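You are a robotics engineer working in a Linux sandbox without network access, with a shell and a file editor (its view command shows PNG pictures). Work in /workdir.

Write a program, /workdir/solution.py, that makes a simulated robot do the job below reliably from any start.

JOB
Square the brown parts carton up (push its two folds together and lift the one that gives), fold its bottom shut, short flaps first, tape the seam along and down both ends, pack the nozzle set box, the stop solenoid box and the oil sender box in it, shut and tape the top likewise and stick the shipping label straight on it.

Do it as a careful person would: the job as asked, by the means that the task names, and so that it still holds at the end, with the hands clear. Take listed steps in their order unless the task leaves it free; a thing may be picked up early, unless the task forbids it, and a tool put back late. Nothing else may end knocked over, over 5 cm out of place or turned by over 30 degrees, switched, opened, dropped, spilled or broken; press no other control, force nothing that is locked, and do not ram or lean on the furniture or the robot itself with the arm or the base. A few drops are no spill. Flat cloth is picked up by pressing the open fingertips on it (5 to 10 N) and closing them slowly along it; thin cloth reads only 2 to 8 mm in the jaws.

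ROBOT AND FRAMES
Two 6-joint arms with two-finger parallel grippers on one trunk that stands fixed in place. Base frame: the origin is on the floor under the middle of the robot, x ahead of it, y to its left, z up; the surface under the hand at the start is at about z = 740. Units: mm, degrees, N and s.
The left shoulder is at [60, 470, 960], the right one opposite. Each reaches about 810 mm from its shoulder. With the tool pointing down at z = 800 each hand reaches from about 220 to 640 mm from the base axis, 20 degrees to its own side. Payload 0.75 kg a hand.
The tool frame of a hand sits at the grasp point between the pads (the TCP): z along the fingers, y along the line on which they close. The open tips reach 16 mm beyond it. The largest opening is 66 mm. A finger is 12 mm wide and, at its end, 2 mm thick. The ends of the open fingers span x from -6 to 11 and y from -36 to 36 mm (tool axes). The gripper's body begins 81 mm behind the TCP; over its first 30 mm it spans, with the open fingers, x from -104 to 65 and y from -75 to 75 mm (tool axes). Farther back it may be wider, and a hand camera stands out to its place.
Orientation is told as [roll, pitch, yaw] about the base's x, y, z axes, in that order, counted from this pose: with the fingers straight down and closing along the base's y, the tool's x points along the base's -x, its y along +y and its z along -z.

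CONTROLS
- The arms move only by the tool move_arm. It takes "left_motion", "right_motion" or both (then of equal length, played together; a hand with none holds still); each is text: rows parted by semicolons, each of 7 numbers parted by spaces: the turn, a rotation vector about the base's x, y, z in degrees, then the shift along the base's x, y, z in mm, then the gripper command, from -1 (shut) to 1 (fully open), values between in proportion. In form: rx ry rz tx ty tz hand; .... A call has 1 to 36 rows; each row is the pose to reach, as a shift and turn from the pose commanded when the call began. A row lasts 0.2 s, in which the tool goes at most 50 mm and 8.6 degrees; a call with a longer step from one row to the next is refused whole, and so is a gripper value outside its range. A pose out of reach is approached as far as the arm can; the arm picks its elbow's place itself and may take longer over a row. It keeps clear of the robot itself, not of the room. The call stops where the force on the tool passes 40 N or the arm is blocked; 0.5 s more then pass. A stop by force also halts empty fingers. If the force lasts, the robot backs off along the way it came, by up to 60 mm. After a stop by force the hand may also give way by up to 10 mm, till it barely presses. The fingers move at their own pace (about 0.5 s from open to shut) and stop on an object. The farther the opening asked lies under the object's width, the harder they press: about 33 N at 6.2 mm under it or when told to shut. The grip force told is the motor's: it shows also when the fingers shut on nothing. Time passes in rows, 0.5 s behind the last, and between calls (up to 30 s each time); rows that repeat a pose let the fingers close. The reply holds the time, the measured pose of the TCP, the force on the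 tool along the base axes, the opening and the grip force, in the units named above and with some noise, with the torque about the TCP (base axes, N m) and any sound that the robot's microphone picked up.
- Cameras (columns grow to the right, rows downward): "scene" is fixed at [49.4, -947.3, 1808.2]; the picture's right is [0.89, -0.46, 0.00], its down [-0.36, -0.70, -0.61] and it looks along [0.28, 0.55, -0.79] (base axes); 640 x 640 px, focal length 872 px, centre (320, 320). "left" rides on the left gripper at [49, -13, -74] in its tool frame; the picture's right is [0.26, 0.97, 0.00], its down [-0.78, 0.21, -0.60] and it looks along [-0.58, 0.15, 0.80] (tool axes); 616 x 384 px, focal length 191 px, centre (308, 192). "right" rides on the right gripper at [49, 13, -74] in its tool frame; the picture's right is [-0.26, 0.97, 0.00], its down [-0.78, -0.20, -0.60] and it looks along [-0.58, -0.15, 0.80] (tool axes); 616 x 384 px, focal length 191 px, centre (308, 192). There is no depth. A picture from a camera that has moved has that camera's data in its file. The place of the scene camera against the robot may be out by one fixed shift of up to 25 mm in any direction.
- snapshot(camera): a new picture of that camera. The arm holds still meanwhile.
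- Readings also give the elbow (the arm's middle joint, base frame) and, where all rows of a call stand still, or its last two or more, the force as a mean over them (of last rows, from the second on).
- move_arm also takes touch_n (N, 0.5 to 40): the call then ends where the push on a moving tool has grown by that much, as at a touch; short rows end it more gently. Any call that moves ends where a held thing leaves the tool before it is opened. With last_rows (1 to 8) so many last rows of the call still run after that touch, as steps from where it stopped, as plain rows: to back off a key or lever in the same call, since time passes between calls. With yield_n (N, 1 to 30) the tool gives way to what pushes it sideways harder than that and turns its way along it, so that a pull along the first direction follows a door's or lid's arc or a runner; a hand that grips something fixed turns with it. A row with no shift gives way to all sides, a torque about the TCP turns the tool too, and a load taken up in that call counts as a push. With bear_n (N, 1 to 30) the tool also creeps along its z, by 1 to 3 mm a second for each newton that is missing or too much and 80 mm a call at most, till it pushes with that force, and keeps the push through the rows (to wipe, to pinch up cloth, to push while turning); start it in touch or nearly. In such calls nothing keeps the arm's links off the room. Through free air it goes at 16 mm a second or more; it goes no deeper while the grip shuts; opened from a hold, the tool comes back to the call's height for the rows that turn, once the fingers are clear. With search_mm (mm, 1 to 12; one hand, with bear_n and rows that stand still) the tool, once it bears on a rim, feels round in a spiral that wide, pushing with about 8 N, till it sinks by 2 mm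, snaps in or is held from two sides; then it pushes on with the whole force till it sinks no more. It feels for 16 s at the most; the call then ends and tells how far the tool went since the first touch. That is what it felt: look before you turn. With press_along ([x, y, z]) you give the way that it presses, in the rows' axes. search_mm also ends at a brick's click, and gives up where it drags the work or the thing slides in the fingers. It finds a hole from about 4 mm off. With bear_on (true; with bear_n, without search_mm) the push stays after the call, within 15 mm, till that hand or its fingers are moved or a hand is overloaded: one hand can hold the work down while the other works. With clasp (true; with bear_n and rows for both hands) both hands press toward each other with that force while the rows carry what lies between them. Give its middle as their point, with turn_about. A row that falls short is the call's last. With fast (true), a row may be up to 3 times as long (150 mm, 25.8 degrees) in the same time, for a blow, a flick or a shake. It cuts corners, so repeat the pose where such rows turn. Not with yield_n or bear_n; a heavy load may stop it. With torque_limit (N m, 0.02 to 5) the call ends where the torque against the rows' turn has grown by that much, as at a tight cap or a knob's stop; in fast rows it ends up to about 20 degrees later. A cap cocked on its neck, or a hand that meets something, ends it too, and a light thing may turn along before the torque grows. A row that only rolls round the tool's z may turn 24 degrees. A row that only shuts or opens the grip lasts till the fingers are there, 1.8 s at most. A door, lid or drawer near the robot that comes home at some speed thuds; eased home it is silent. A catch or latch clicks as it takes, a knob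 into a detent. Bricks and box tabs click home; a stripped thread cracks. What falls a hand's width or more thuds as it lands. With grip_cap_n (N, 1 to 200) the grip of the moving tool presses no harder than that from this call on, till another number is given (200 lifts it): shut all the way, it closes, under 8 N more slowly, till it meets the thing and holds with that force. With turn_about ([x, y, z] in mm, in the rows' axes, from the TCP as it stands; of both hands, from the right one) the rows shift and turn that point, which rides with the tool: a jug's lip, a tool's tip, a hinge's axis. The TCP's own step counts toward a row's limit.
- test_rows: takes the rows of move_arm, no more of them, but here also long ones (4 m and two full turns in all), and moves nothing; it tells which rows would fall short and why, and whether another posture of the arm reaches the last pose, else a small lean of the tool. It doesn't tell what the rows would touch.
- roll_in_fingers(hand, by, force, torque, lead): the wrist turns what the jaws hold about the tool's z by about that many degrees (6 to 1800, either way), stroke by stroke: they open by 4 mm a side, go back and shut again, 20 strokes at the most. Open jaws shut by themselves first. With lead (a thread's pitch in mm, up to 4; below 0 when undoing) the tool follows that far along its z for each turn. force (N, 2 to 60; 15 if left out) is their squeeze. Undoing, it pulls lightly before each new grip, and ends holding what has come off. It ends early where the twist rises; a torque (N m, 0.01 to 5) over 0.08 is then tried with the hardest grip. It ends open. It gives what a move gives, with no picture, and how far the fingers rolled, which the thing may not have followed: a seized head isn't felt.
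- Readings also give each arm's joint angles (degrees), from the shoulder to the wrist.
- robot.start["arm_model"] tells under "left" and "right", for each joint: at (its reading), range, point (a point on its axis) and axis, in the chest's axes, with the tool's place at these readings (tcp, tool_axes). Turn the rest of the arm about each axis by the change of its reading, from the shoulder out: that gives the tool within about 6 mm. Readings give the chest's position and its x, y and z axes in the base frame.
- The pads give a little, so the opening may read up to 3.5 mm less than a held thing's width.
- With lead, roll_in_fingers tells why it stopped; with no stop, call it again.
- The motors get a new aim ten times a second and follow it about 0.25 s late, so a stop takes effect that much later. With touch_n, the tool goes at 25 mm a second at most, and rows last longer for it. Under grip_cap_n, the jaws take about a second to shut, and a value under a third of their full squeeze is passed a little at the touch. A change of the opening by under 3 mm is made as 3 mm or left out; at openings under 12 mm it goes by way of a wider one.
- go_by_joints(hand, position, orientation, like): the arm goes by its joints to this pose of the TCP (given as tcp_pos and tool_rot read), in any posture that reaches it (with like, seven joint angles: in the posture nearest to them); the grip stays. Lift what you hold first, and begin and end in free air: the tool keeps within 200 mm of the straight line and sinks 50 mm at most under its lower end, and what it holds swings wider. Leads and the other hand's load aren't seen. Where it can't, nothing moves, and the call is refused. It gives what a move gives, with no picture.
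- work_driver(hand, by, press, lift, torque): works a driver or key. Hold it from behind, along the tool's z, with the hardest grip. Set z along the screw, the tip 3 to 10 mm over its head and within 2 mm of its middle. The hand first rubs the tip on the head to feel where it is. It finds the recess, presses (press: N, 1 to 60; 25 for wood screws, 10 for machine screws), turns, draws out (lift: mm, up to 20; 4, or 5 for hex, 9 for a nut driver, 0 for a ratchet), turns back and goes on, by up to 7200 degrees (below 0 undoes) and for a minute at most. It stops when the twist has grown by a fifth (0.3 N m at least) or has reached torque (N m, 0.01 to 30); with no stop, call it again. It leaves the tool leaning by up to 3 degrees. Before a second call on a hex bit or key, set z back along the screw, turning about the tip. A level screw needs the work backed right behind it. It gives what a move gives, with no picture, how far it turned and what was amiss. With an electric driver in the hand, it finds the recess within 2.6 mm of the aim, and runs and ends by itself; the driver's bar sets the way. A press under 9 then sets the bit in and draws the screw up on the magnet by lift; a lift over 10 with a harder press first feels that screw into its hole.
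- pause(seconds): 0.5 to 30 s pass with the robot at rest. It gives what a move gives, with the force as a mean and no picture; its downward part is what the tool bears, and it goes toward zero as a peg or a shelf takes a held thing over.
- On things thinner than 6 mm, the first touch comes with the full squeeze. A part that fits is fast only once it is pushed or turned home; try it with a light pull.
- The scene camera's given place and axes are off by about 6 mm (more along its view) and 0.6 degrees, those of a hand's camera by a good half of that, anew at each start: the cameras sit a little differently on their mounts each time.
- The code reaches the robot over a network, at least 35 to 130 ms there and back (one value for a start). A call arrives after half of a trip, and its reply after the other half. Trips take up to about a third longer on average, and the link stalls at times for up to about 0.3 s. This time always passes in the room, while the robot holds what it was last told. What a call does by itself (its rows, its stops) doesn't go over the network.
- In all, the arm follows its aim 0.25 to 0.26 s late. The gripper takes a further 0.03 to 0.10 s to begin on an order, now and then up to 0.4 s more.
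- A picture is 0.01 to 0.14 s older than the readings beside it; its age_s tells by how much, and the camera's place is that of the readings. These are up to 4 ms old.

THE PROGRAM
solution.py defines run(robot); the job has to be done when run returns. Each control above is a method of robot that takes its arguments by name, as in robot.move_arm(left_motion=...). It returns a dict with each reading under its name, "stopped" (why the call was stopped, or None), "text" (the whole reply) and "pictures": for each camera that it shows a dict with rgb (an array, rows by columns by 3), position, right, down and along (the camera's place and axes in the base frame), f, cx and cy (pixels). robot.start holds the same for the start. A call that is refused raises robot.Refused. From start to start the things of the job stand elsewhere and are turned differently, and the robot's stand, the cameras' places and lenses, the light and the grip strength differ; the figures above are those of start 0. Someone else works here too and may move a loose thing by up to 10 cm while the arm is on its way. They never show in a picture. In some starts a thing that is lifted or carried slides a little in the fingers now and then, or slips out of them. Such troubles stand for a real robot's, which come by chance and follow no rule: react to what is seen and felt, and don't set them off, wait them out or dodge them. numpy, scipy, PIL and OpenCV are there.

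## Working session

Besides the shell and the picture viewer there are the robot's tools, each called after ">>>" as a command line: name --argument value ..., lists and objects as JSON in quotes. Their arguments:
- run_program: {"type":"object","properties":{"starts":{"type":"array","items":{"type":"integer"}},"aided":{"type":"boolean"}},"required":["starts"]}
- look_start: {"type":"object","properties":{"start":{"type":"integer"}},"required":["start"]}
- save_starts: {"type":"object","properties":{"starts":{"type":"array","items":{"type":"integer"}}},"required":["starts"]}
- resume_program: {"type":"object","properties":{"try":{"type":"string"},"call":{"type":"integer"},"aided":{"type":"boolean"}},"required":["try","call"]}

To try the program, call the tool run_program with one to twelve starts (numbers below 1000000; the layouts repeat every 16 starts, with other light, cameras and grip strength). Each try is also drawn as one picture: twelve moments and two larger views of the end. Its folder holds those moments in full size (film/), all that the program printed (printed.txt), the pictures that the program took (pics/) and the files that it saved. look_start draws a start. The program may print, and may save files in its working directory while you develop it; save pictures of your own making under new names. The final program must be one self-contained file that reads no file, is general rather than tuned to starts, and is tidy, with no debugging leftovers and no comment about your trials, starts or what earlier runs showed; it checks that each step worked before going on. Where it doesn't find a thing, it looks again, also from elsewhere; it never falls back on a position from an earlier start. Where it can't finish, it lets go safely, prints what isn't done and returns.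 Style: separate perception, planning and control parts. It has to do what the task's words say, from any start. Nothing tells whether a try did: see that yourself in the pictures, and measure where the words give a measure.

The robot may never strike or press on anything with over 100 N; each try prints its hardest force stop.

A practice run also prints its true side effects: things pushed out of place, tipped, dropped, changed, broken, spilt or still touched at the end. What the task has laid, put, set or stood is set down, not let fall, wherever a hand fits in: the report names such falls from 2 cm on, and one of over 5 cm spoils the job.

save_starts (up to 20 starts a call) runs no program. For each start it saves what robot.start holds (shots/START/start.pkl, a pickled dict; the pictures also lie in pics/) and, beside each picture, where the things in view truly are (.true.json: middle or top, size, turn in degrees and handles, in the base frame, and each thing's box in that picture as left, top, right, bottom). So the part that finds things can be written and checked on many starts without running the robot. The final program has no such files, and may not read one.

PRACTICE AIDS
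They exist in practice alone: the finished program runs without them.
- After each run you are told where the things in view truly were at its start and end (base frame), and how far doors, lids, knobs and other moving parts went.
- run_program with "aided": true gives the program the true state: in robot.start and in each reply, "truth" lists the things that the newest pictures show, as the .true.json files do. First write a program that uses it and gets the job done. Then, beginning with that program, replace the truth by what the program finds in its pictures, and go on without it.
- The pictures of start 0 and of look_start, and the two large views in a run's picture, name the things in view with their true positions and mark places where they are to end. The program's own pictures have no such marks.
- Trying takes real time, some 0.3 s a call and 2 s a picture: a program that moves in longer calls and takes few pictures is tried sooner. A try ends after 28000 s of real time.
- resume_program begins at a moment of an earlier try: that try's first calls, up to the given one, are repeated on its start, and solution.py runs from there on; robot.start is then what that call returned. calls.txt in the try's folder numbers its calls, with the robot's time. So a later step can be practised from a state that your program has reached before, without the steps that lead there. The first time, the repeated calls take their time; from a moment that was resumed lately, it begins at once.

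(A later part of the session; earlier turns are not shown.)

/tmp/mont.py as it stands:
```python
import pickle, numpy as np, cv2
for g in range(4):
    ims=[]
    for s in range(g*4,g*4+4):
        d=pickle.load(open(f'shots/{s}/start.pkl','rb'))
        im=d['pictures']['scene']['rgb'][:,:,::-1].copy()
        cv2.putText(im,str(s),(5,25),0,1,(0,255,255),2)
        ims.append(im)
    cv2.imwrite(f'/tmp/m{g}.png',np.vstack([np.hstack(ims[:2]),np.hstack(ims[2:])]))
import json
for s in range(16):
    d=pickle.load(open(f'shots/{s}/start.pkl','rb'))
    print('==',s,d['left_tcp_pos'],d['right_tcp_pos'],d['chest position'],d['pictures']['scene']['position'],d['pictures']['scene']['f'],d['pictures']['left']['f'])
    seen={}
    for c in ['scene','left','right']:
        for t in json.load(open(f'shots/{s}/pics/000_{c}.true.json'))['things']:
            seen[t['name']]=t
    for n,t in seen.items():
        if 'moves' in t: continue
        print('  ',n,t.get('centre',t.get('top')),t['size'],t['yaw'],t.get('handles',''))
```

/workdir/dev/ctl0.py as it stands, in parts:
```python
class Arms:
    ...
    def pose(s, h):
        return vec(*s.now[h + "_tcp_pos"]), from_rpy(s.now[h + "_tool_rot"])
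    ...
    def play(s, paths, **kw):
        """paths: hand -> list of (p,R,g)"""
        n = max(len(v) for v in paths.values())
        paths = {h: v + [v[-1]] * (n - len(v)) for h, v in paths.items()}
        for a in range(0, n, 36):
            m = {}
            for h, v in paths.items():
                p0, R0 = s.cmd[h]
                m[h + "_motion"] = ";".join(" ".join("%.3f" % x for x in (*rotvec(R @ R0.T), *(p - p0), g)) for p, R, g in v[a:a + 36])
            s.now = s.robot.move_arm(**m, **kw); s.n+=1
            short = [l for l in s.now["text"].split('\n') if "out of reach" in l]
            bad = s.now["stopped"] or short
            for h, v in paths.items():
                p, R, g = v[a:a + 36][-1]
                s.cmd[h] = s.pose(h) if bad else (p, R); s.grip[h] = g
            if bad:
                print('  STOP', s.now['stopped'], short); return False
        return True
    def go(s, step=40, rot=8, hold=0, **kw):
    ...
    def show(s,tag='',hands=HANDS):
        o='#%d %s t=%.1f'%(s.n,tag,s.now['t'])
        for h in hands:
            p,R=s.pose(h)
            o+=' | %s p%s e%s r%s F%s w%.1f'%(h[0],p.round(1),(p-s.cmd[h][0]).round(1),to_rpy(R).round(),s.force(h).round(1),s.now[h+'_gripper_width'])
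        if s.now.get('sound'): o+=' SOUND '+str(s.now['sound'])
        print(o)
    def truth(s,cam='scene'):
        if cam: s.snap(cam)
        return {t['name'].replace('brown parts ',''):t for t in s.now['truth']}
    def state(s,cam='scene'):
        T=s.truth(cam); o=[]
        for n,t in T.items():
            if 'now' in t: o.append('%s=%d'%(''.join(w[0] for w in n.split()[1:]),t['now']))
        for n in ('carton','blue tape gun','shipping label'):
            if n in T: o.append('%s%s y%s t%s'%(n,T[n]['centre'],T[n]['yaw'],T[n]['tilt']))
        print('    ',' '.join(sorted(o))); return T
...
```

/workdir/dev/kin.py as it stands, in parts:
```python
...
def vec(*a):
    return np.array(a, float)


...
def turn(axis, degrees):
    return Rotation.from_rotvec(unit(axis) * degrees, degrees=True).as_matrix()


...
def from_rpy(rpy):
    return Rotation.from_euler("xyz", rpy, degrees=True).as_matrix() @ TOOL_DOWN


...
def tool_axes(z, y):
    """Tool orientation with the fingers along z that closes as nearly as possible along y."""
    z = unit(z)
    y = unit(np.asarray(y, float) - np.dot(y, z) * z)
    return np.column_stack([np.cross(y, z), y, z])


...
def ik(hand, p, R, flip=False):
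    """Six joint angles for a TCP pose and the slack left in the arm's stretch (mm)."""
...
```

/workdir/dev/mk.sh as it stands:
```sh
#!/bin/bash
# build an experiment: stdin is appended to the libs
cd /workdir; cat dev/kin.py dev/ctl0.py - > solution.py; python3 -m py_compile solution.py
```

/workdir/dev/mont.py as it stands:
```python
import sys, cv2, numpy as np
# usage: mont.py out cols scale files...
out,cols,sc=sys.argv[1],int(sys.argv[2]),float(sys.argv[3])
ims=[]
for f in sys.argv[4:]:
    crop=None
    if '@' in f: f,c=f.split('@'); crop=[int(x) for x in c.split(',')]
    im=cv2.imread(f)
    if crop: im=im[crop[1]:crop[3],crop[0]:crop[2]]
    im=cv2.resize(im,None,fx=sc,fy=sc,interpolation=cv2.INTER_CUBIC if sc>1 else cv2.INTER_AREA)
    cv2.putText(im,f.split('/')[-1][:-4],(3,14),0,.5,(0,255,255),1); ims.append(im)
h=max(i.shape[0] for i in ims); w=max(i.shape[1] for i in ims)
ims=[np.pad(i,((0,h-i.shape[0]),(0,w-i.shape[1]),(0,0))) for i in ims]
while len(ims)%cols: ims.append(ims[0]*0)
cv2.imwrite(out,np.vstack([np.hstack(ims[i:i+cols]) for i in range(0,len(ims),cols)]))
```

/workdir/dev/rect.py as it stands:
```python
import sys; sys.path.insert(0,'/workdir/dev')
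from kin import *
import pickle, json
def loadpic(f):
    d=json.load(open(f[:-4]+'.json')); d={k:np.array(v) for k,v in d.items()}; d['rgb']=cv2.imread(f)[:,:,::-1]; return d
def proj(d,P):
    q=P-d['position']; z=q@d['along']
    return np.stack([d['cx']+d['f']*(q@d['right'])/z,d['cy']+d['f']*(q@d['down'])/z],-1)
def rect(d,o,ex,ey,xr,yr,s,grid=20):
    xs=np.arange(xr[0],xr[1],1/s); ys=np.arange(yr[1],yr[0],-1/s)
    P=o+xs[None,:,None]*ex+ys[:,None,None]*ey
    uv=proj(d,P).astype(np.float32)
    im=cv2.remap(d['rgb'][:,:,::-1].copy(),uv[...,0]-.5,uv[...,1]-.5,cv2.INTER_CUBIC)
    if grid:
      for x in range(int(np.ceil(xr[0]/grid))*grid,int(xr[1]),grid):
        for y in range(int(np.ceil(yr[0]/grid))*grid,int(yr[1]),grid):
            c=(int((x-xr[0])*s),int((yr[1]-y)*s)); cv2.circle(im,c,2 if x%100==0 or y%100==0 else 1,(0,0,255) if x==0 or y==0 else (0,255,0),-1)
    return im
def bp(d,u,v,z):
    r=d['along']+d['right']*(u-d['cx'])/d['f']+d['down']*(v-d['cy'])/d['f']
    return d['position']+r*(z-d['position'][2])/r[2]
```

```bash
cd /workdir; grep -E '^#|STOP|IKW' runs/004_start6/printed.txt | cut -c1-260 | head -36;  P=runs/004_start6/pics; ls $P/*.png | xargs -n1 basename | tr '\n' ' '; python3 dev/mont.py /tmp/a.png 3 1.5 $(ls $P/*left.png | tail -n +2 | sed 's/$/@170,0,450,260/')
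```

```text
#1  t=3.6 | l p[397.4  70.  960.9] e[-2.6  0.   0.9] r[ -6. -84. -79.] F[-4.   2.6  1.5] w66.0 | r p[ 396.4 -123.   906.4] e[-3.6 -3.   6.4] r[ 0. -0.  0.] F[-1.8 -0.9  1.2] w0.0
#4  t=6.7 | l p[398.5  69.7 961.5] e[-1.5 -0.3  1.5] r[ -4. -84. -81.] F[-3.6  1.4  1. ] w66.0 | r p[ 397.2 -122.7  902.4] e[-2.8 -2.7  2.4] r[ 2.  0. 90.] F[-5.7 -6.9 -2.1] w0.0
#7  t=8.5 | l p[398.9  69.6 961.8] e[-1.1 -0.4  1.8] r[ -3. -84. -82.] F[-4.1  2.   1.3] w66.0 | r p[ 398.  -123.   902.2] e[-2.  -3.   2.2] r[ 2.  0. 90.] F[-1.9 -1.7  0.9] w66.0
#10  t=12.2 | l p[ 347.5  249.9 1002.2] e[-2.5 -0.1  2.2] r[-0. -0. -0.] F[-4.4  4.3 -2.5] w66.0 | r p[ 448.2 -330.   892.9] e[-1.8  0.  -7.1] r[0. 2. 0.] F[ 5.8  3.4 -1.2] w0.0
#11  t=14.1 | r p[ 554.8 -255.   791.6] e[-5.2 -5.   1.6] r[1. 0. 0.] F[-8.4 -4.4  1. ] w0.0
#12 z770 t=15.3 | r p[ 554.4 -255.1  773.1] e[-5.6 -5.1  3.1] r[1. 1. 0.] F[-6.2 -3.1  0.8] w0.0
#13 z760 t=16.4 | r p[ 554.9 -254.3  763.2] e[-5.1 -4.3  3.2] r[1. 1. 0.] F[-6.1 -1.8  2.2] w0.0
#14 z750 t=17.6 | r p[ 555.  -254.   756.8] e[-5.  -4.   6.8] r[1. 1. 0.] F[-10.3  -4.8   7.6] w0.0
#15 z745 t=18.7 | r p[ 555.4 -253.9  756.7] e[-4.6 -3.9 11.7] r[1. 1. 0.] F[-15.6  -6.8  14.2] w0.0
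#16 z740 t=19.9 | r p[ 555.9 -253.6  756.6] e[-4.1 -3.6 16.6] r[ 1.  0. -0.] F[-18.   -8.   21.2] w0.0
#17 z735 t=21.0 | r p[ 556.4 -253.4  756.3] e[-3.6 -3.4 21.3] r[1. 0. 0.] F[-16.8  -8.7  27.7] w0.0
  STOP stopped in row 3 (right hand): the force on the tool passed its limit at 40 N (the readings are from after the stop); the commanded pose is now the measured one []
#18 z730 t=22.1 | r p[ 557.1 -252.7  756.8] e[0. 0. 0.] r[1. 0. 0.] F[-3.3 -1.5  0.4] w0.0
  STOP stopped in row 3 (right hand): the force on the tool passed its limit at 40 N (the readings are from after the stop); the commanded pose is now the measured one []
#19 z720 t=23.5 | r p[ 558.3 -252.   756.7] e[0. 0. 0.] r[ 1. -0.  0.] F[2.9 1.3 5.2] w0.0
  STOP stopped in row 3 (right hand): the force on the tool passed its limit at 47 N (the readings are from after the stop); the commanded pose is now the measured one []
#20 z710 t=24.7 | r p[ 562.2 -249.1  756.8] e[0. 0. 0.] r[ 1. -1.  2.] F[-3.5 -1.4 -0.2] w0.0
  STOP stopped in row 3 (right hand): the force on the tool passed its limit at 42 N (the readings are from after the stop); the commanded pose is now the measured one []
#21 z720 t=25.7 | r p[ 563.5 -248.2  756.8] e[0. 0. 0.] r[ 1. -2.  1.] F[-3.5 -1.8  3.7] w0.5
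#22 z730 t=26.9 | r p[ 564.5 -248.2  756.4] e[ 4.5  1.8 26.4] r[ 2. -3.  1.] F[-12.4  -6.5  28.4] w0.4
#23 z740 t=28.0 | r p[ 564.4 -248.3  756.5] e[ 4.4  1.7 16.5] r[ 2. -3.  1.] F[-8.  -2.8 20.3] w0.4
#24 z750 t=29.2 | r p[ 564.1 -248.3  756.7] e[4.1 1.7 6.7] r[ 2. -3.  1.] F[5.1 2.3 9. ] w0.4
#25 z760 t=30.3 | r p[ 562.4 -249.1  756.8] e[ 2.4  0.9 -3.2] r[ 1. -2.  1.] F[7.6 3.5 0.8] w0.0
#26 z770 t=31.4 | r p[ 556.7 -251.9  756.6] e[ -3.3  -1.9 -13.4] r[ 1. -1.  1.] F[ 8.6  3.1 -3.3] w0.0
#27  t=32.6 | r p[ 555.  -252.7  773.4] e[ -5.   -2.7 -16.6] r[ 1. -0.  1.] F[ 3.9  1.6 -2.8] w0.0
  STOP stopped in row 2 (right hand): the force on the tool changed by as much as was asked; the commanded pose now lies on the row's line, as far along as the tool got []
#28 touch t=35.4 | r p[ 562.9 -248.9  756.7] e[0. 0. 0.] r[ 2. -3.  1.] F[2.5 2.  5. ] w0.2
#29  t=36.5 | r p[ 562.8 -249.   756.8] e[-0.1 -0.1  0.1] r[ 2. -3.  1.] F[4.6 1.6 3.2] w0.1
#30  t=37.7 | r p[ 556.5 -251.9  778.1] e[ -6.4  -3.  -18.6] r[ 1. -1.  1.] F[-0.1 -0.5 -3.5] w0.0
#31  t=38.9 | r p[ 565.8 -247.6  777. ] e[ 2.9  1.3 10.3] r[ 2. -4.  1.] F[0.5 0.3 2.4] w0.0
#32 bear t=41.6 | r p[ 564.8 -247.9  756.8] e[ 1.9  1.  -9.9] r[ 2. -3.  1.] F[-8.5 -3.2 10.5] w0.4
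#33  t=42.8 | r p[ 564.9 -247.8  756.8] e[ 2.   1.1 -9.9] r[ 2. -3.  1.] F[-9.  -3.2 10.3] w0.4
#34  t=43.9 | r p[ 558.7 -250.9  765.4] e[ -4.2  -2.  -41.3] r[ 1. -1.  1.] F[-1.4 -1.2 -2.5] w0.0
000_left.png 000_right.png 000_scene.png 002_left.png 003_scene.png 005_left.png 006_scene.png 008_left.png 009_scene.png 
```

View /tmp/a.png

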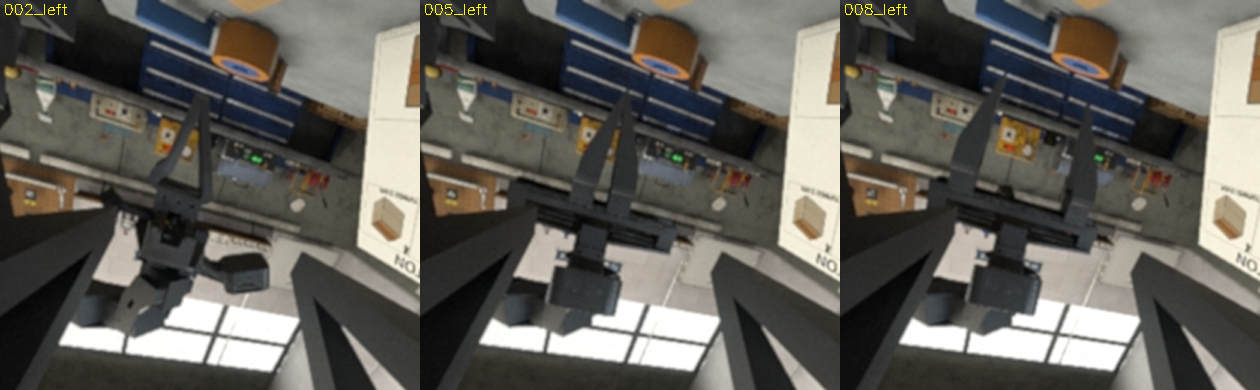

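```bash
cd /workdir; cat > /tmp/t.py <<'E'
import sys; sys.path.insert(0,'/workdir/dev')
from rect import *
P='runs/004_start6/pics/'
o=[]
for f,p,r,ax in [('002_left',[396.4,-123,906.4],[0,0,0],0),('008_left',[398,-123,902.2],[2,0,90],1)]:
    d=loadpic(P+f+'.png'); R=from_rpy(r); d['rgb']=(255*(d['rgb']/255)**.55).astype(np.uint8)
    o.append(rect(d,vec(*p),R[:,ax],-R[:,2],(-130,110),(-30,230),2.4))
cv2.imwrite('/tmp/a.png',np.hstack(o))
E
python3 /tmp/t.py
```

```text
(no output)
```

View /tmp/a.png

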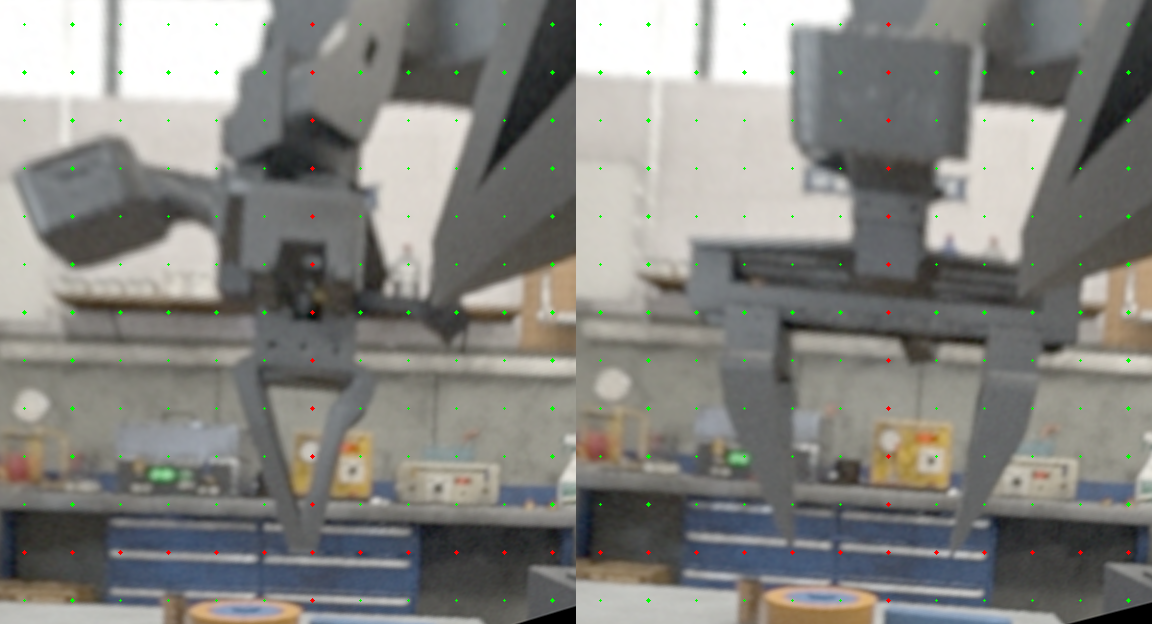

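```bash
cd /workdir; dev/mk.sh <<'E'
def run(robot):
    a=Arms(robot)
    T=a.truth(None); c=T['carton']; o=vec(*c['centre'][:2],740); u=turn(Z,c['yaw'])@X; v=np.cross(Z,u)
    P=lambda uu,vv,z:o+uu*u+vv*v+z*Z
    s,k=math.sin(math.radians(35)),math.cos(math.radians(35))
    RL=tool_axes(u*s-Z*k,v); RR=tool_axes(-u*s-Z*k,-v)
    L=lambda uu,z:(P(uu,0,z)-16*RL[:,2],RL,0.6); Rr=lambda uu,z:(P(uu,0,z)-16*RR[:,2],RR,0.6)
    print(ik('left',*L(-100,0)[:2]),ik('right',*Rr(240,0)[:2]))
    a.go(left=L(-125,120),right=Rr(265,120)); a.show()
    a.go(left=L(-125,0),right=Rr(265,0),step=20); a.show()
    a.go(left=L(-102,1),right=Rr(243,1),step=5); a.show();a.state()
    a.go(left=L(-100,1),right=Rr(230,2),step=5); a.show();a.state()
    for ang in [8,20,40,60,80,90,100]:
        r=math.radians(ang)
        a.go(right=Rr(95+135*math.cos(r),135*math.sin(r)-5),step=10); a.show(str(ang));a.state()
    a.go(right=Rr(160,160),step=10); a.show();a.state()
    a.go(left=L(-150,100),step=10); a.show();a.state()
    robot.pause(seconds=10); a.state()
E
```

```text
(no output)
```

>>> run_program --starts '[3]' --aided true

```text
start 3: the program ran to its end; ended at 37 s after 26 calls; force stops 0; side effects: none; picture: runs/005_start3/film.png
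truly, at the start (base frame, mm): brown parts carton middle [437.0, -37.0, 742.0], turned -67.0 degrees; nozzle set box middle [332.0, 293.0, 756.0], turned 116.0 degrees; brown parts carton inside top [396.0, -55.0, 813.0], turned -67.0 degrees; stop solenoid box middle [436.0, 280.0, 762.0], turned -118.0 degrees; oil sender box middle [577.0, 84.0, 760.0], turned 177.0 degrees; shipping label middle [570.0, 246.0, 815.0], turned -113.0 degrees; brown parts carton left bottom flap middle [349.0, -43.0, 748.0], turned to 0.0 degrees (shut 90.0, open 0.0); brown parts carton front bottom flap middle [357.0, -72.0, 742.0], turned to 0.0 degrees (shut 90.0, open 0.0); brown parts carton left wall middle [425.0, -10.0, 748.0], turned to 2.0 degrees (shut 90.0, open 0.0); brown parts carton back bottom flap middle [413.0, -200.0, 751.0], turned to 0.0 degrees (shut 90.0, open 0.0); brown parts carton back wall middle [492.0, -166.0, 751.0], turned to 178.0 degrees (shut 90.0, open 0.0); brown parts carton right bottom flap middle [429.0, -226.0, 744.0], turned to -0.0 degrees (shut 90.0, open 0.0); brown parts carton left top flap middle [500.0, 23.0, 748.0], turned to 0.0 degrees (shut 90.0, open 0.0); brown parts carton right wall middle [504.0, -194.0, 744.0], turned to 2.0 degrees (shut 90.0, open 0.0); brown parts carton front top flap middle [516.0, -3.0, 742.0], turned to 0.0 degrees (shut 90.0, open 0.0); brown parts carton back top flap middle [571.0, -131.0, 751.0], turned to 0.0 degrees (shut 90.0, open 0.0)
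truly, at the end (base frame, mm): brown parts carton middle [430.0, -32.0, 742.0], turned -68.0 degrees; nozzle set box middle [332.0, 293.0, 756.0], turned 116.0 degrees; brown parts carton inside top [388.0, -49.0, 814.0], turned -68.0 degrees; stop solenoid box middle [436.0, 280.0, 762.0], turned -118.0 degrees; oil sender box middle [577.0, 84.0, 760.0], turned 177.0 degrees; shipping label middle [570.0, 246.0, 815.0], turned -113.0 degrees; brown parts carton back wall middle [482.0, -162.0, 751.0], turned to 178.0 degrees (shut 90.0, open 0.0); brown parts carton right wall middle [493.0, -190.0, 744.0], turned to 2.0 degrees (shut 90.0, open 0.0); brown parts carton left wall middle [418.0, -4.0, 748.0], turned to 2.0 degrees (shut 90.0, open 0.0); brown parts carton right top flap middle [570.0, -159.0, 744.0], turned to 0.1 degrees (shut 90.0, open 0.0); brown parts carton back top flap middle [562.0, -130.0, 750.0], turned to 0.3 degrees (shut 90.0, open 0.0); brown parts carton right bottom flap middle [417.0, -221.0, 744.0], turned to 0.1 degrees (shut 90.0, open 0.0); brown parts carton back bottom flap middle [402.0, -194.0, 750.0], turned to 0.3 degrees (shut 90.0, open 0.0); brown parts carton left top flap middle [495.0, 26.0, 748.0], turned to 0.1 degrees (shut 90.0, open 0.0); brown parts carton left bottom flap middle [342.0, -35.0, 748.0], turned to 0.1 degrees (shut 90.0, open 0.0); brown parts carton front top flap middle [510.0, 0.0, 742.0], turned to -0.0 degrees (shut 90.0, open 0.0)
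truly, parts that move: brown parts carton left bottom flap turns from 90 (shut) to 0 (open) degrees: 0 at the start, 0 to 0.1 on the way, 0.1 at the end; brown parts carton front bottom flap turns from 90 (shut) to 0 (open) degrees: 0 at the start, 0 to 0 on the way, -0 at the end; brown parts carton left wall turns from 90 (shut) to 0 (open) degrees: 2 at the start, 2 to 2.1 on the way, 2 at the end; brown parts carton back bottom flap turns from 90 (shut) to 0 (open) degrees: 0 at the start, 0 to 0.3 on the way, 0.3 at the end; brown parts carton back wall turns from 90 (shut) to 0 (open) degrees: 178 at the start, 178 to 178 on the way, 178 at the end; brown parts carton right bottom flap turns from 90 (shut) to 0 (open) degrees: -0 at the start, -0 to 0.1 on the way, 0.1 at the end; brown parts carton left top flap turns from 90 (shut) to 0 (open) degrees: 0 at the start, 0 to 0.1 on the way, 0.1 at the end; brown parts carton right wall turns from 90 (shut) to 0 (open) degrees: 2 at the start, 2 to 2 on the way, 2 at the end
178 carton[427.0, -30.0, 758.0] y-68.0 t10 fbf=0 ftf=0 lbf=0 ltf=0 lw=2 shipping label[570.0, 246.0, 815.0] y-113.0 t0
#13 60 t=14.5 | l p[392.3  69.1 755.6] e[-2.   5.6  1.5] r[ -1. -35. -66.] F[-8.5 13.  11.4] w53.0 | r p[ 527.1 -243.9  853.4] e[ 23.  -48.9 -11.6] r[  3. -34. 107.] F[ 10.  -18.7   1.3] w53.2
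     bbf=0 blue tape gun[436.0, -399.0, 769.0] y13.0 t0 btf=0 bw=178 carton[427.0, -28.0, 768.0] y-68.0 t15 fbf=0 ftf=0 lbf=0 ltf=0 lw=2 shipping label[570.0, 246.0, 815.0] y-113.0 t0
  STOP stopped in row 5 (right hand): the arm was blocked (hand on something outside); the commanded pose is now the measured one []
#15 80 t=16.1 | l p[392.8  68.8 756. ] e[-1.5  5.3  1.9] r[ -1. -35. -66.] F[ 0.2 -0.8  0. ] w53.0 | r p[ 527.3 -237.8  862.6] e[0. 0. 0.] r[  3. -34. 106.] F[-0.1 -1.6  0.4] w53.0
     bbf=0 blue tape gun[436.0, -399.0, 769.0] y13.0 t0 btf=0 bw=178 carton[430.0, -32.0, 742.0] y-68.0 t0 fbf=0 ftf=0 lbf=0 ltf=0 lw=2 rw=2 shipping label[570.0, 246.0, 815.0] y-113.0 t0
#17 90 t=19.2 | l p[392.8  69.  755.9] e[-1.5  5.5  1.8] r[ -1. -35. -66.] F[ 1.3 -0.8 -0.9] w53.0 | r p[ 475.1 -138.4  865.8] e[ -2.6  -5.5 -17.3] r[  2. -34. 112.] F[-0.2 -0.4 -2.6] w53.0
     bbf=0 btf=0 bw=178 carton[430.0, -32.0, 742.0] y-68.0 t0 fbf=0 ftf=0 lbf=0 ltf=0 lw=2 rtf=0 rw=2 shipping label[570.0, 246.0, 815.0] y-113.0 t0
#19 100 t=20.6 | l p[392.7  69.1 755.8] e[-1.6  5.6  1.7] r[ -1. -35. -66.] F[ 1.1 -0.5 -0.6] w53.0 | r p[ 466.9 -117.7  869.2] e[ -1.6  -6.4 -11.9] r[  2. -34. 113.] F[ 0.  -1.  -1.9] w53.0
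     bbf=0 btf=0 bw=178 carton[430.0, -32.0, 742.0] y-68.0 t0 fbf=0 ftf=0 lbf=0 ltf=0 lw=2 rtf=0 rw=2 shipping label[570.0, 246.0, 815.0] y-113.0 t0
#21  t=23.3 | l p[392.7  69.3 755.7] e[-1.6  5.8  1.6] r[ -1. -35. -66.] F[ 0.  -0.3 -1.3] w53.0 | r p[ 501.6 -194.4  896. ] e[ -1.5  -1.7 -17.1] r[  2. -35. 112.] F[-0.3  0.2 -3. ] w53.0
     btf=0 bw=178 carton[430.0, -32.0, 742.0] y-68.0 t0 fbf=0 ftf=0 lbf=0 ltf=0 lw=2 rbf=0 rtf=0 rw=2 shipping label[570.0, 246.0, 815.0] y-113.0 t0
#23  t=26.4 | l p[373.7 114.3 846.1] e[-1.1  4.8 -7. ] r[ -2. -34. -66.] F[ 3.9 -4.  -3.7] w53.0 | r p[ 502.1 -194.4  897.6] e[ -1.   -1.7 -15.5] r[  2. -35. 112.] F[ 1.7  0.5 -3.2] w53.0
     bbf=0 btf=0 bw=178 carton[430.0, -32.0, 742.0] y-68.0 t0 ftf=0 lbf=0 ltf=0 lw=2 rbf=0 rtf=0 rw=2 shipping label[570.0, 246.0, 815.0] y-113.0 t0
     bbf=0 btf=0 bw=178 carton[430.0, -32.0, 742.0] y-68.0 t0 ftf=0 lbf=0 ltf=0 lw=2 rbf=0 rtf=0 rw=2 shipping label[570.0, 246.0, 815.0] y-113.0 t0
```

```bash
cd /workdir; head -14 runs/005_start3/printed.txt | cut -c1-230 | sed 's/blue tape gun[^t]*t0//; s/shipping.*//';  P=runs/005_start3/pics; python3 dev/mont.py /tmp/a.png 3 0.65 $(ls $P/*scene.png | sed -n '3p;6p;7p')
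```

```text
(array([ 46.1,  39. , 103.6,  70.7,  12.5, -87.7]), np.float64(185.99140577340938)) (array([  10.7,   54.7,   69.2,   36.9,   69.1, -119.8]), np.float64(75.80019280677209))
#1  t=3.8 | l p[384.4  88.5 879.3] e[-0.2  2.   6.2] r[ -1. -36. -67.] F[ 0.8 -0.5  3. ] w53.0 | r p[ 542.6 -289.6  876.8] e[-1.5 -0.2  3.7] r[  3. -36. 112.] F[-9.2 -1.   0.6] w53.0
#2  t=5.6 | l p[381.8  89.2 758.9] e[-2.8  2.7  5.8] r[ -1. -35. -67.] F[-0.7  1.5  3.1] w53.0 | r p[ 542.3 -287.7  767. ] e[-1.8  1.7 13.9] r[  2. -36. 112.] F[-5.9 -0.5 10.5] w53.0
#3  t=7.2 | l p[389.7  70.2 756. ] e[-3.9  4.9  1.9] r[ -1. -35. -67.] F[-3.3  4.   2.9] w53.0 | r p[ 539.5 -276.   764.6] e[ 4.  -6.9 10.5] r[  2. -36. 112.] F[ 9.8 -3.2 12.7] w53.0
     bbf=0 blue tape gun[433.0, -388.0, 779.0] y4.0 t13 btf=0 bw=178 carton[437.0, -37.0, 742.0] y-67.0 t0 fbf=0 ftf=0 lbf=0 ltf=0 lw=2 rtf=0 
#5  t=8.6 | l p[390.7  67.9 756.1] e[-3.6  4.4  2. ] r[ -1. -35. -67.] F[-2.7  2.7  3.3] w53.0 | r p[ 534.1 -265.7  764.2] e[ 3.6 -8.5  9.1] r[  2. -36. 112.] F[10.5 -3.1 13.3] w52.9
     bbf=0 blue tape gun[437.0, -389.0, 779.0] y12.0 t13 btf=0 bw=178 carton[434.0, -35.0, 742.0] y-66.0 t0 fbf=0 ftf=0 lbf=0 ltf=0 lw=2 
#7 8 t=9.7 | l p[391.1  67.6 756.3] e[-3.2  4.1  2.2] r[ -1. -35. -66.] F[-4.4  5.   4.2] w53.0 | r p[ 530.1 -262.7  762.9] e[ 0.2 -6.7 -4. ] r[  2. -36. 112.] F[ 6.  -2.1  1.2] w53.0
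     bbf=0  btf=0 bw=178 carton[431.0, -32.0, 742.0] y-66.0 t0 fbf=0 ftf=0 lbf=0 ltf=0 lw=2 
#9 20 t=11.0 | l p[391.5  67.9 756.1] e[-2.8  4.4  2. ] r[ -1. -35. -66.] F[-5.  8.  5.] w53.0 | r p[ 526.1 -262.1  777.8] e[ -1.2 -12.4 -16.5] r[  4. -35. 110.] F[ 9.9 -3.5 -4.7] w53.0
     bbf=0  btf=0 bw=178 carton[426.0, -32.0, 746.0] y-68.0 t2 fbf=0 ftf=0 lbf=0 ltf=0 lw=2 
#11 40 t=12.7 | l p[392.   68.4 755.9] e[-2.3  4.9  1.8] r[ -1. -35. -66.] F[-7.5 10.8  8.1] w53.0 | r p[ 526.6 -254.5  821. ] e[  8.5 -26.4 -13.9] r[  4. -35. 108.] F[  9.1 -10.5  -0.2] w53.0
     bbf=0  btf=0 bw=178 carton[427.0, -30.0, 758.0] y-68.0 t10 fbf=0 ftf=0 lbf=0 ltf=0 lw=2 
#13 60 t=14.5 | l p[392.3  69.1 755.6] e[-2.   5.6  1.5] r[ -1. -35. -66.] F[-8.5 13.  11.4] w53.0 | r p[ 527.1 -243.9  853.4] e[ 23.  -48.9 -11.6] r[  3. -34. 107.] F[ 10.  -18.7   1.3] w53.2
```

View /tmp/a.png

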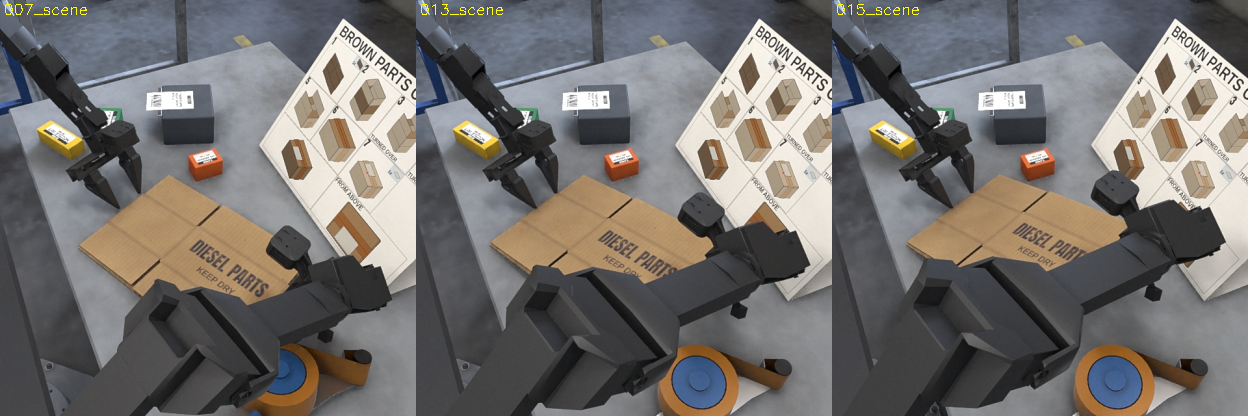

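```bash
cd /workdir; python3 - <<'E'
s=open('dev/ctl0.py').read()
s=s.replace("o.append('%s=%d'%(","o.append('%s=%g'%(").replace("for n in ('carton','blue tape gun','shipping label'):","for n in s.watch:").replace("        s.n=0\n","        s.n=0; s.watch=['carton']\n")
s=s.replace("print('  STOP', s.now['stopped'], short)","print('  STOP', str(s.now['stopped'])[:75], short)")
open('dev/ctl0.py','w').write(s)
E
dev/mk.sh <<'E'
import sys
def run(robot):
    a=Arms(robot)
    T=a.truth(None); c=T['carton']; o=vec(*c['centre'][:2],740); u=turn(Z,c['yaw'])@X; v=np.cross(Z,u)
    P=lambda uu,vv,z:o+uu*u+vv*v+z*Z
    def tl(d): return math.sin(math.radians(d)),math.cos(math.radians(d))
    s,k=tl(25); RL=tool_axes(u*s-Z*k,-u); s,k=tl(12); RR=tool_axes(-u*s-Z*k,-u)
    L=lambda uu,z:(P(uu,0,z)-16*RL[:,2],RL,-1); Rr=lambda uu,z:(P(uu,0,z)-16*RR[:,2],RR,-1)
    a.go(left=L(-120,120),right=Rr(260,120)); a.show()
    a.go(left=L(-120,-4),right=Rr(260,-2),step=20); a.show()
    a.go(left=L(-102,-4),right=Rr(243,0),step=5); a.show();a.state()
    for d in [6,12,18,24,30]:
        a.go(left=L(-102+d,-4),right=Rr(243-d,3+d*.5),step=5); a.show();a.state()
    for z in [30,50]:
        a.go(right=Rr(243-d-z*.1,z),step=5); a.show();a.state()
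E
cat > dev/last.sh <<'E'
#!/bin/bash
ls -d /workdir/runs/* | tail -1
E
chmod +x dev/last.sh
```

```text
(no output)
```

>>> run_program --starts '[2]' --aided true

```text
start 2: the program ran to its end; ended at 15 s after 18 calls; force stops 1, the hardest at 40 N; side effects: pk carton is still touched; pk carton back is still touched; pk carton left is still touched; picture: runs/006_start2/film.png
truly, at the start (base frame, mm): brown parts carton middle [390.0, -63.0, 742.0], turned -94.0 degrees; nozzle set box middle [224.0, 260.0, 756.0], turned 66.0 degrees; brown parts carton inside top [346.0, -60.0, 813.0], turned -94.0 degrees; stop solenoid box middle [317.0, 104.0, 762.0], turned -113.0 degrees; oil sender box middle [335.0, 281.0, 760.0], turned -20.0 degrees; shipping label middle [449.0, 228.0, 815.0], turned -58.0 degrees; label feeder middle [477.0, 245.0, 777.0], turned -58.0 degrees; brown parts carton left bottom flap middle [310.0, -28.0, 748.0], turned to 0.0 degrees (shut 90.0, open 0.0); brown parts carton front bottom flap middle [304.0, -57.0, 742.0], turned to 0.0 degrees (shut 90.0, open 0.0); brown parts carton back bottom flap middle [294.0, -197.0, 751.0], turned to 0.0 degrees (shut 90.0, open 0.0); brown parts carton left wall middle [393.0, -33.0, 748.0], turned to 2.0 degrees (shut 90.0, open 0.0); brown parts carton back wall middle [381.0, -203.0, 751.0], turned to 178.0 degrees (shut 90.0, open 0.0); brown parts carton left top flap middle [475.0, -39.0, 748.0], turned to 0.0 degrees (shut 90.0, open 0.0); brown parts carton front top flap middle [477.0, -70.0, 742.0], turned to 0.0 degrees (shut 90.0, open 0.0); brown parts carton back top flap middle [467.0, -209.0, 751.0], turned to 0.0 degrees (shut 90.0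, open 0.0)
truly, at the end (base frame, mm): brown parts carton middle [404.0, -53.0, 749.0], turned -97.0 degrees; nozzle set box middle [224.0, 260.0, 756.0], turned 66.0 degrees; brown parts carton inside top [361.0, -42.0, 821.0], turned -97.0 degrees; stop solenoid box middle [317.0, 104.0, 762.0], turned -113.0 degrees; oil sender box middle [335.0, 281.0, 760.0], turned -20.0 degrees; shipping label middle [449.0, 228.0, 815.0], turned -58.0 degrees; brown parts carton left wall middle [408.0, -23.0, 753.0], turned to 2.0 degrees (shut 90.0, open 0.0); brown parts carton right wall middle [384.0, -221.0, 764.0], turned to 2.0 degrees (shut 90.0, open 0.0); brown parts carton back wall middle [387.0, -191.0, 768.0], turned to 178.0 degrees (shut 90.0, open 0.0); brown parts carton right bottom flap middle [302.0, -211.0, 764.0], turned to -0.0 degrees (shut 90.0, open 0.0); brown parts carton left top flap middle [490.0, -33.0, 753.0], turned to 0.0 degrees (shut 90.0, open 0.0); brown parts carton left bottom flap middle [326.0, -13.0, 753.0], turned to 0.0 degrees (shut 90.0, open 0.0); brown parts carton back bottom flap middle [302.0, -180.0, 768.0], turned to 0.0 degrees (shut 90.0, open 0.0); brown parts carton front top flap middle [490.0, -63.0, 749.0], turned to 0.2 degrees (shut 90.0, open 0.0); brown parts carton front bottom flap middle [319.0, -42.0, 749.0], turned to 0.1 degrees (shut 90.0, open 0.0); brown parts carton back top flap middle [473.0, -201.0, 768.0], turned to 0.0 degrees (shut 90.0, open 0.0)
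truly, parts that move: brown parts carton left bottom flap turns from 90 (shut) to 0 (open) degrees: 0 at the start, 0 to 0 on the way, 0 at the end; brown parts carton front bottom flap turns from 90 (shut) to 0 (open) degrees: 0 at the start, 0 to 0.1 on the way, 0.1 at the end; brown parts carton back bottom flap turns from 90 (shut) to 0 (open) degrees: 0 at the start, 0 to 0 on the way, 0 at the end; brown parts carton left wall turns from 90 (shut) to 0 (open) degrees: 2 at the start, 2 to 2 on the way, 2 at the end; brown parts carton back wall turns from 90 (shut) to 0 (open) degrees: 178 at the start, 178 to 178 on the way, 178 at the end; brown parts carton left top flap turns from 90 (shut) to 0 (open) degrees: 0 at the start, 0 to 0 on the way, 0 at the end; brown parts carton front top flap turns from 90 (shut) to 0 (open) degrees: 0 at the start, 0 to 0.2 on the way, 0.2 at the end; brown parts carton back top flap turns from 90 (shut) to 0 (open) degrees: 0 at the start, 0 to 0 on the way, 0 at the end
 e[-2.9 -0.6  9.2] r[13. -0. -4.] F[1.6 0.5 2. ] w0.0
#2  t=4.2 | l p[396.8  64.3 760.5] e[-2.   0.8 10. ] r[-25.  -1.  -4.] F[-6.4  8.9 11.9] w0.0 | r p[ 371.8 -326.7  761.6] e[ 0.2 -1.   7.9] r[13. -0. -4.] F[ 0.1 -0.6  2.5] w0.0
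#3  t=5.5 | l p[400.5  56.  760.6] e[ 2.9 10.5 10.1] r[-25.  -1.  -3.] F[-9.8 19.7 21. ] w0.0 | r p[ 368.5 -313.2  761.3] e[-4.3 -4.5  5.6] r[13. -0. -4.] F[-4.8 -1.3  1.8] w0.0
     bbf=0 btf=0 bw=178 carton[390.0, -63.0, 742.0] y-94.0 t0 fbf=0 ftf=0 lbf=0 ltf=0 lw=2
#5  t=6.5 | l p[402.4  50.5 760.7] e[ 5.2 11.  10.2] r[-25.  -1.  -3.] F[-9.1 17.  15.2] w0.0 | r p[ 367.  -307.4  762.5] e[-6.2 -4.7  0.8] r[13.  0. -4.] F[-3.3 -2.5 -0.9] w0.0
     bbf=0 btf=0 bw=178 carton[391.0, -63.0, 742.0] y-94.0 t0 fbf=0 ftf=0 lbf=0 ltf=0 lw=2
#7  t=7.5 | l p[403.7  46.3 760.8] e[ 7.  12.8 10.3] r[-25.  -1.  -3.] F[-5.1 19.2 20.3] w0.0 | r p[ 366.9 -304.5  763.9] e[-6.8 -7.7 -0.8] r[12.  1. -4.] F[-2.8 -7.4  3.4] w0.0
     bbf=0 btf=0 bw=178 carton[392.0, -61.0, 742.0] y-94.0 t0 fbf=0 ftf=0 lbf=0 ltf=0 lw=2
#9  t=8.6 | l p[406.8  43.8 760.9] e[10.5 16.3 10.4] r[-25.  -1.  -2.] F[-8.3 23.4 17.1] w0.0 | r p[ 367.1 -306.1  764.4] e[ -7.  -15.3  -3.3] r[12.  1. -4.] F[ -4.5 -14.7  -1.4] w0.0
     bbf=0 btf=0 bw=178 carton[394.0, -63.0, 742.0] y-95.0 t0 fbf=0 ftf=0 lbf=0 ltf=0 lw=2
#11  t=9.6 | l p[409.1  42.4 760.8] e[13.2 20.8 10.3] r[-24.  -1.  -2.] F[-9.6 30.3 21. ] w0.0 | r p[ 367.6 -307.   764.9] e[ -6.9 -22.2  -5.8] r[11.  1. -5.] F[ -6.2 -22.9  -1. ] w0.0
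     bbf=0 btf=0 bw=178 carton[396.0, -64.0, 742.0] y-95.0 t0 fbf=0 ftf=0.2 lbf=0 ltf=0 lw=2
  STOP stopped in row 2 (left hand): the force on the tool passed its limit at 40  []
#13  t=10.6 | l p[411.4  39.3 760.9] e[0. 0. 0.] r[-24.  -1.  -2.] F[1.4 1.1 7.8] w0.0 | r p[ 368.8 -310.   765. ] e[0. 0. 0.] r[11.  1. -5.] F[ 0.9 -1.8  0.4] w0.0
     bbf=0 btf=0 bw=178 carton[398.0, -67.0, 742.0] y-95.0 t0 fbf=0.1 ftf=0.2 lbf=0 ltf=0 lw=2
#15  t=13.1 | l p[419.7  51.7 760.7] e[ 8.3 12.4 -0.2] r[-24.  -1.  -2.] F[ 1.3 13.1 10.6] w0.0 | r p[ 369.5 -296.3  771.5] e[ -5.6 -20.5 -14.2] r[10.  2. -5.] F[ -4.4 -22.7  -2.5] w0.0
     bbf=0 btf=0 bw=178 carton[404.0, -54.0, 744.0] y-97.0 t1 fbf=0.1 ftf=0.2 lbf=0 ltf=0 lw=2
#17  t=14.7 | l p[420.3  53.  760.9] e[ 8.9 13.7  0. ] r[-24.  -1.  -2.] F[ 1.8 12.5  8.3] w0.0 | r p[ 369.3 -293.9  788.9] e[ -6.  -20.1 -16.8] r[10.  2. -5.] F[ -4.  -21.   -2.9] w0.0
     bbf=0 btf=0 bw=178 carton[404.0, -53.0, 749.0] y-97.0 t4 fbf=0.1 ftf=0.2 lbf=0 ltf=0 lw=2
```

```bash
cd /workdir; dev/mk.sh <<'E'
import sys
def run(robot):
    a=Arms(robot)
    def tl(d): return math.sin(math.radians(d)),math.cos(math.radians(d))
    for tL,tR,zR in [(30,0,2),(30,35,0),(5,5,1)]:
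        T=a.truth('scene'); c=T['carton']; o=vec(*c['centre'][:2],740); u=turn(Z,c['yaw'])@X; v=np.cross(Z,u)
        P=lambda uu,vv,z:o+uu*u+vv*v+z*Z
        s,k=tl(tL); RL=tool_axes(u*s-Z*k,-u); s,k=tl(tR); RR=tool_axes(-u*s-Z*k,-u)
        L=lambda uu,z:(P(uu,0,z)-16*RL[:,2],RL,-1); Rr=lambda uu,z:(P(uu,0,z)-16*RR[:,2],RR,-1)
        a.go(left=L(-115,60),right=Rr(255,60))
        a.go(left=L(-115,0),right=Rr(255,0),step=20,hold=2); a.show('down')
        zl=a.pose('left')[0][2]-L(0,0)[0][2]; zr=a.pose('right')[0][2]-Rr(0,0)[0][2]
        a.go(left=L(-100,zl-1),right=Rr(240,zr+zR),step=5)
        for d in [12,20,25,29,33]:
            ok=a.go(left=L(-100+d*.8,zl-1),right=Rr(240-d,zr+zR+d*.3),step=3); a.show();a.state()
            if not ok: break
        a.go(left=L(-120,zl+5),right=Rr(260,zr+5),step=10)
        a.go(left=L(-120,60),right=Rr(260,60))
E
```

```text
(no output)
```

>>> run_program --starts '[2]' --aided true

```text
start 2: the program ran to its end; ended at 39 s after 46 calls; force stops 1, the hardest at 40 N; side effects: none; picture: runs/007_start2/film.png
truly, at the start (base frame, mm): brown parts carton middle [390.0, -63.0, 742.0], turned -94.0 degrees; nozzle set box middle [224.0, 260.0, 756.0], turned 66.0 degrees; brown parts carton inside top [346.0, -60.0, 813.0], turned -94.0 degrees; stop solenoid box middle [317.0, 104.0, 762.0], turned -113.0 degrees; oil sender box middle [335.0, 281.0, 760.0], turned -20.0 degrees; shipping label middle [449.0, 228.0, 815.0], turned -58.0 degrees; label feeder middle [477.0, 245.0, 777.0], turned -58.0 degrees; brown parts carton left bottom flap middle [310.0, -28.0, 748.0], turned to 0.0 degrees (shut 90.0, open 0.0); brown parts carton front bottom flap middle [304.0, -57.0, 742.0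], turned to 0.0 degrees (shut 90.0, open 0.0); brown parts carton back bottom flap middle [294.0, -197.0, 751.0], turned to 0.0 degrees (shut 90.0, open 0.0); brown parts carton left wall middle [393.0, -33.0, 748.0], turned to 2.0 degrees (shut 90.0, open 0.0); brown parts carton back wall middle [381.0, -203.0, 751.0], turned to 178.0 degrees (shut 90.0, open 0.0); brown parts carton left top flap middle [475.0, -39.0, 748.0], turned to 0.0 degrees (shut 90.0, open 0.0); brown parts carton front top flap middle [477.0, -70.0, 742.0], turned to 0.0 degrees (shut 90.0, open 0.0); brown parts carton back top flap middle [467.0, -209.0, 751.0], turned to 0.0 degrees (shut 90.0, open 0.0)
truly, at the end (base frame, mm): brown parts carton middle [392.0, -17.0, 742.0], turned -89.0 degrees; nozzle set box middle [224.0, 260.0, 756.0], turned 66.0 degrees; brown parts carton inside top [347.0, -18.0, 813.0], turned -89.0 degrees; stop solenoid box middle [314.0, 127.0, 762.0], turned -112.0 degrees; oil sender box middle [335.0, 281.0, 760.0], turned -20.0 degrees; shipping label middle [449.0, 228.0, 815.0], turned -58.0 degrees; brown parts carton left wall middle [391.0, 13.0, 748.0], turned to 2.0 degrees (shut 90.0, open 0.0); brown parts carton left bottom flap middle [309.0, 11.0, 748.0], turned to 0.1 degrees (shut 90.0, open 0.0); brown parts carton front bottom flap middle [305.0, -19.0, 742.0], turned to 0.0 degrees (shut 90.0, open 0.0); brown parts carton left top flap middle [474.0, 15.0, 748.0], turned to 0.1 degrees (shut 90.0, open 0.0); brown parts carton front top flap middle [478.0, -16.0, 742.0], turned to 0.0 degrees (shut 90.0, open 0.0); brown parts carton right wall middle [395.0, -188.0, 744.0], turned to 2.0 degrees (shut 90.0, open 0.0); blue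 tape gun middle [403.0, -525.0, 769.0], turned 28.0 degrees; brown parts carton right bottom flap middle [313.0, -189.0, 744.0], turned to -0.0 degrees (shut 90.0, open 0.0); brown parts carton back wall middle [395.0, -157.0, 751.0], turned to 178.0 degrees (shut 90.0, open 0.0); brown parts carton back bottom flap middle [308.0, -159.0, 750.0], turned to 0.2 degrees (shut 90.0, open 0.0)
truly, parts that move: brown parts carton left bottom flap turns from 90 (shut) to 0 (open) degrees: 0 at the start, 0 to 0.1 on the way, 0.1 at the end; brown parts carton front bottom flap turns from 90 (shut) to 0 (open) degrees: 0 at the start, 0 to 0.1 on the way, 0 at the end; brown parts carton back bottom flap turns from 90 (shut) to 0 (open) degrees: 0 at the start, 0 to 0.2 on the way, 0.2 at the end; brown parts carton left wall turns from 90 (shut) to 0 (open) degrees: 2 at the start, 2 to 2 on the way, 2 at the end; brown parts carton back wall turns from 90 (shut) to 0 (open) degrees: 178 at the start, 178 to 178 on the way, 178 at the end; brown parts carton left top flap turns from 90 (shut) to 0 (open) degrees: 0 at the start, 0 to 0.1 on the way, 0.1 at the end; brown parts carton front top flap turns from 90 (shut) to 0 (open) degrees: 0 at the start, 0 to 0 on the way, 0 at the end; brown parts carton back top flap turns from 90 (shut) to 0 (open) degrees: 0 at the start, 0 to 0.2 on the way, 0.2 at the end
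 y-93.0 t0 fbf=0 ftf=0 lbf=0 ltf=0 lw=2
#23  t=21.4 | l p[399.1  23.5 761. ] e[ 6.3 16.6  1.3] r[-29.  -0.  -2.] F[-8.2 24.7 13.8] w0.0 | r p[ 368.6 -332.   759.1] e[ -7.4 -18.1  -6.9] r[35.  2. -5.] F[ -2.9 -20.7  -0.6] w0.0
     bbf=0 btf=0 bw=178 carton[394.0, -85.0, 742.0] y-94.0 t0 fbf=0.1 ftf=0 lbf=0 ltf=0 lw=2
#25  t=22.5 | l p[401.8  22.8 761. ] e[ 9.2 19.9  1.3] r[-29.  -0.  -2.] F[-8.6 30.3 14.3] w0.0 | r p[ 370.  -331.9  758.9] e[ -6.3 -23.   -8.6] r[34.  2. -6.] F[ -2.3 -27.9  -0.6] w0.0
     bbf=0 btf=0 bw=178 carton[397.0, -85.0, 742.0] y-94.0 t0 fbf=0.1 ftf=0 lbf=0 ltf=0 lw=2
  STOP stopped in row 2 (left hand): the force on the tool passed its limit at 40  []
#27  t=23.9 | l p[403.5  22.9 760.9] e[0. 0. 0.] r[-28.  -0.  -2.] F[-1.   2.4  3.8] w0.0 | r p[ 370.2 -331.9  759. ] e[0. 0. 0.] r[34.  2. -6.] F[-0.7 -0.8  2. ] w0.0
     bbf=0 btf=0 bw=178 carton[398.0, -85.0, 742.0] y-94.0 t0 fbf=0.1 ftf=0 lbf=0 ltf=0 lw=2
#33 down t=29.4 | l p[385.2  27.6 766.6] e[ 3.2 -1.8 10.7] r[-5. -1. -1.] F[ 0.7 -0.1  4.8] w0.0 | r p[ 378.6 -343.7  759.1] e[ 3.1 -0.3  3.2] r[ 5. -1. -0.] F[ 1.2 -0.4  1.8] w0.0
#35  t=32.3 | l p[382.2   4.9 771.2] e[0.6 0.1 5.6] r[-5. -0. -2.] F[-5.   6.8  1.4] w0.0 | r p[ 375.1 -318.2  764. ] e[-0.9 -1.8  0.3] r[ 5. -0. -1.] F[-4.4 -1.9 -0.1] w0.0
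     bbf=0.2 btf=0.2 bw=178 carton[390.0, -74.0, 742.0] y-92.0 t0 fbf=0 ftf=0 lbf=0.1 ltf=0.1 lw=2
#37  t=33.5 | l p[383.3  -2.  771.5] e[ 1.8 -0.4  5.9] r[-5. -0. -1.] F[-4.5  6.9  1.8] w0.0 | r p[ 376.  -311.6  766.5] e[-0.1 -3.2  0.4] r[ 5. -0. -1.] F[-3.7 -1.6  0.8] w0.0
     bbf=0.2 btf=0.2 bw=178 carton[391.0, -68.0, 742.0] y-92.0 t0 fbf=0 ftf=0 lbf=0.1 ltf=0.1 lw=2
#39  t=34.5 | l p[383.6  -6.5 771.3] e[ 2.2 -0.9  5.7] r[-5. -0. -1.] F[-4.7  8.   1.2] w0.0 | r p[ 375.  -307.   767.3] e[-1.2 -3.6 -0.3] r[ 5.  0. -0.] F[-3.5 -2.6  1.2] w0.0
     bbf=0.2 btf=0.2 bw=178 carton[391.0, -63.0, 742.0] y-92.0 t0 fbf=0 ftf=0 lbf=0.1 ltf=0.1 lw=2
#41  t=35.6 | l p[383.7  -9.4 771.5] e[ 2.3 -0.6  5.9] r[-5. -0. -2.] F[-5.2  7.7 -0.2] w0.0 | r p[ 374.2 -303.1  768. ] e[-2.1 -3.7 -0.8] r[ 5.  0. -0.] F[-3.4 -2.9  0.2] w0.0
     bbf=0.2 btf=0.2 bw=178 carton[391.0, -60.0, 742.0] y-92.0 t0 fbf=0 ftf=0 lbf=0.1 ltf=0.1 lw=2
#43  t=36.6 | l p[383.  -11.3 771. ] e[1.7 0.7 5.4] r[-5. -0. -2.] F[-5.7  6.7  1.7] w0.0 | r p[ 375.6 -299.3  769.5] e[-0.8 -3.9 -0.5] r[ 5. -0. -1.] F[-3.6 -1.4  1.1] w0.0
     bbf=0.2 btf=0.2 bw=178 carton[391.0, -59.0, 742.0] y-92.0 t0 fbf=0 ftf=0 lbf=0.1 ltf=0.1 lw=2
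```

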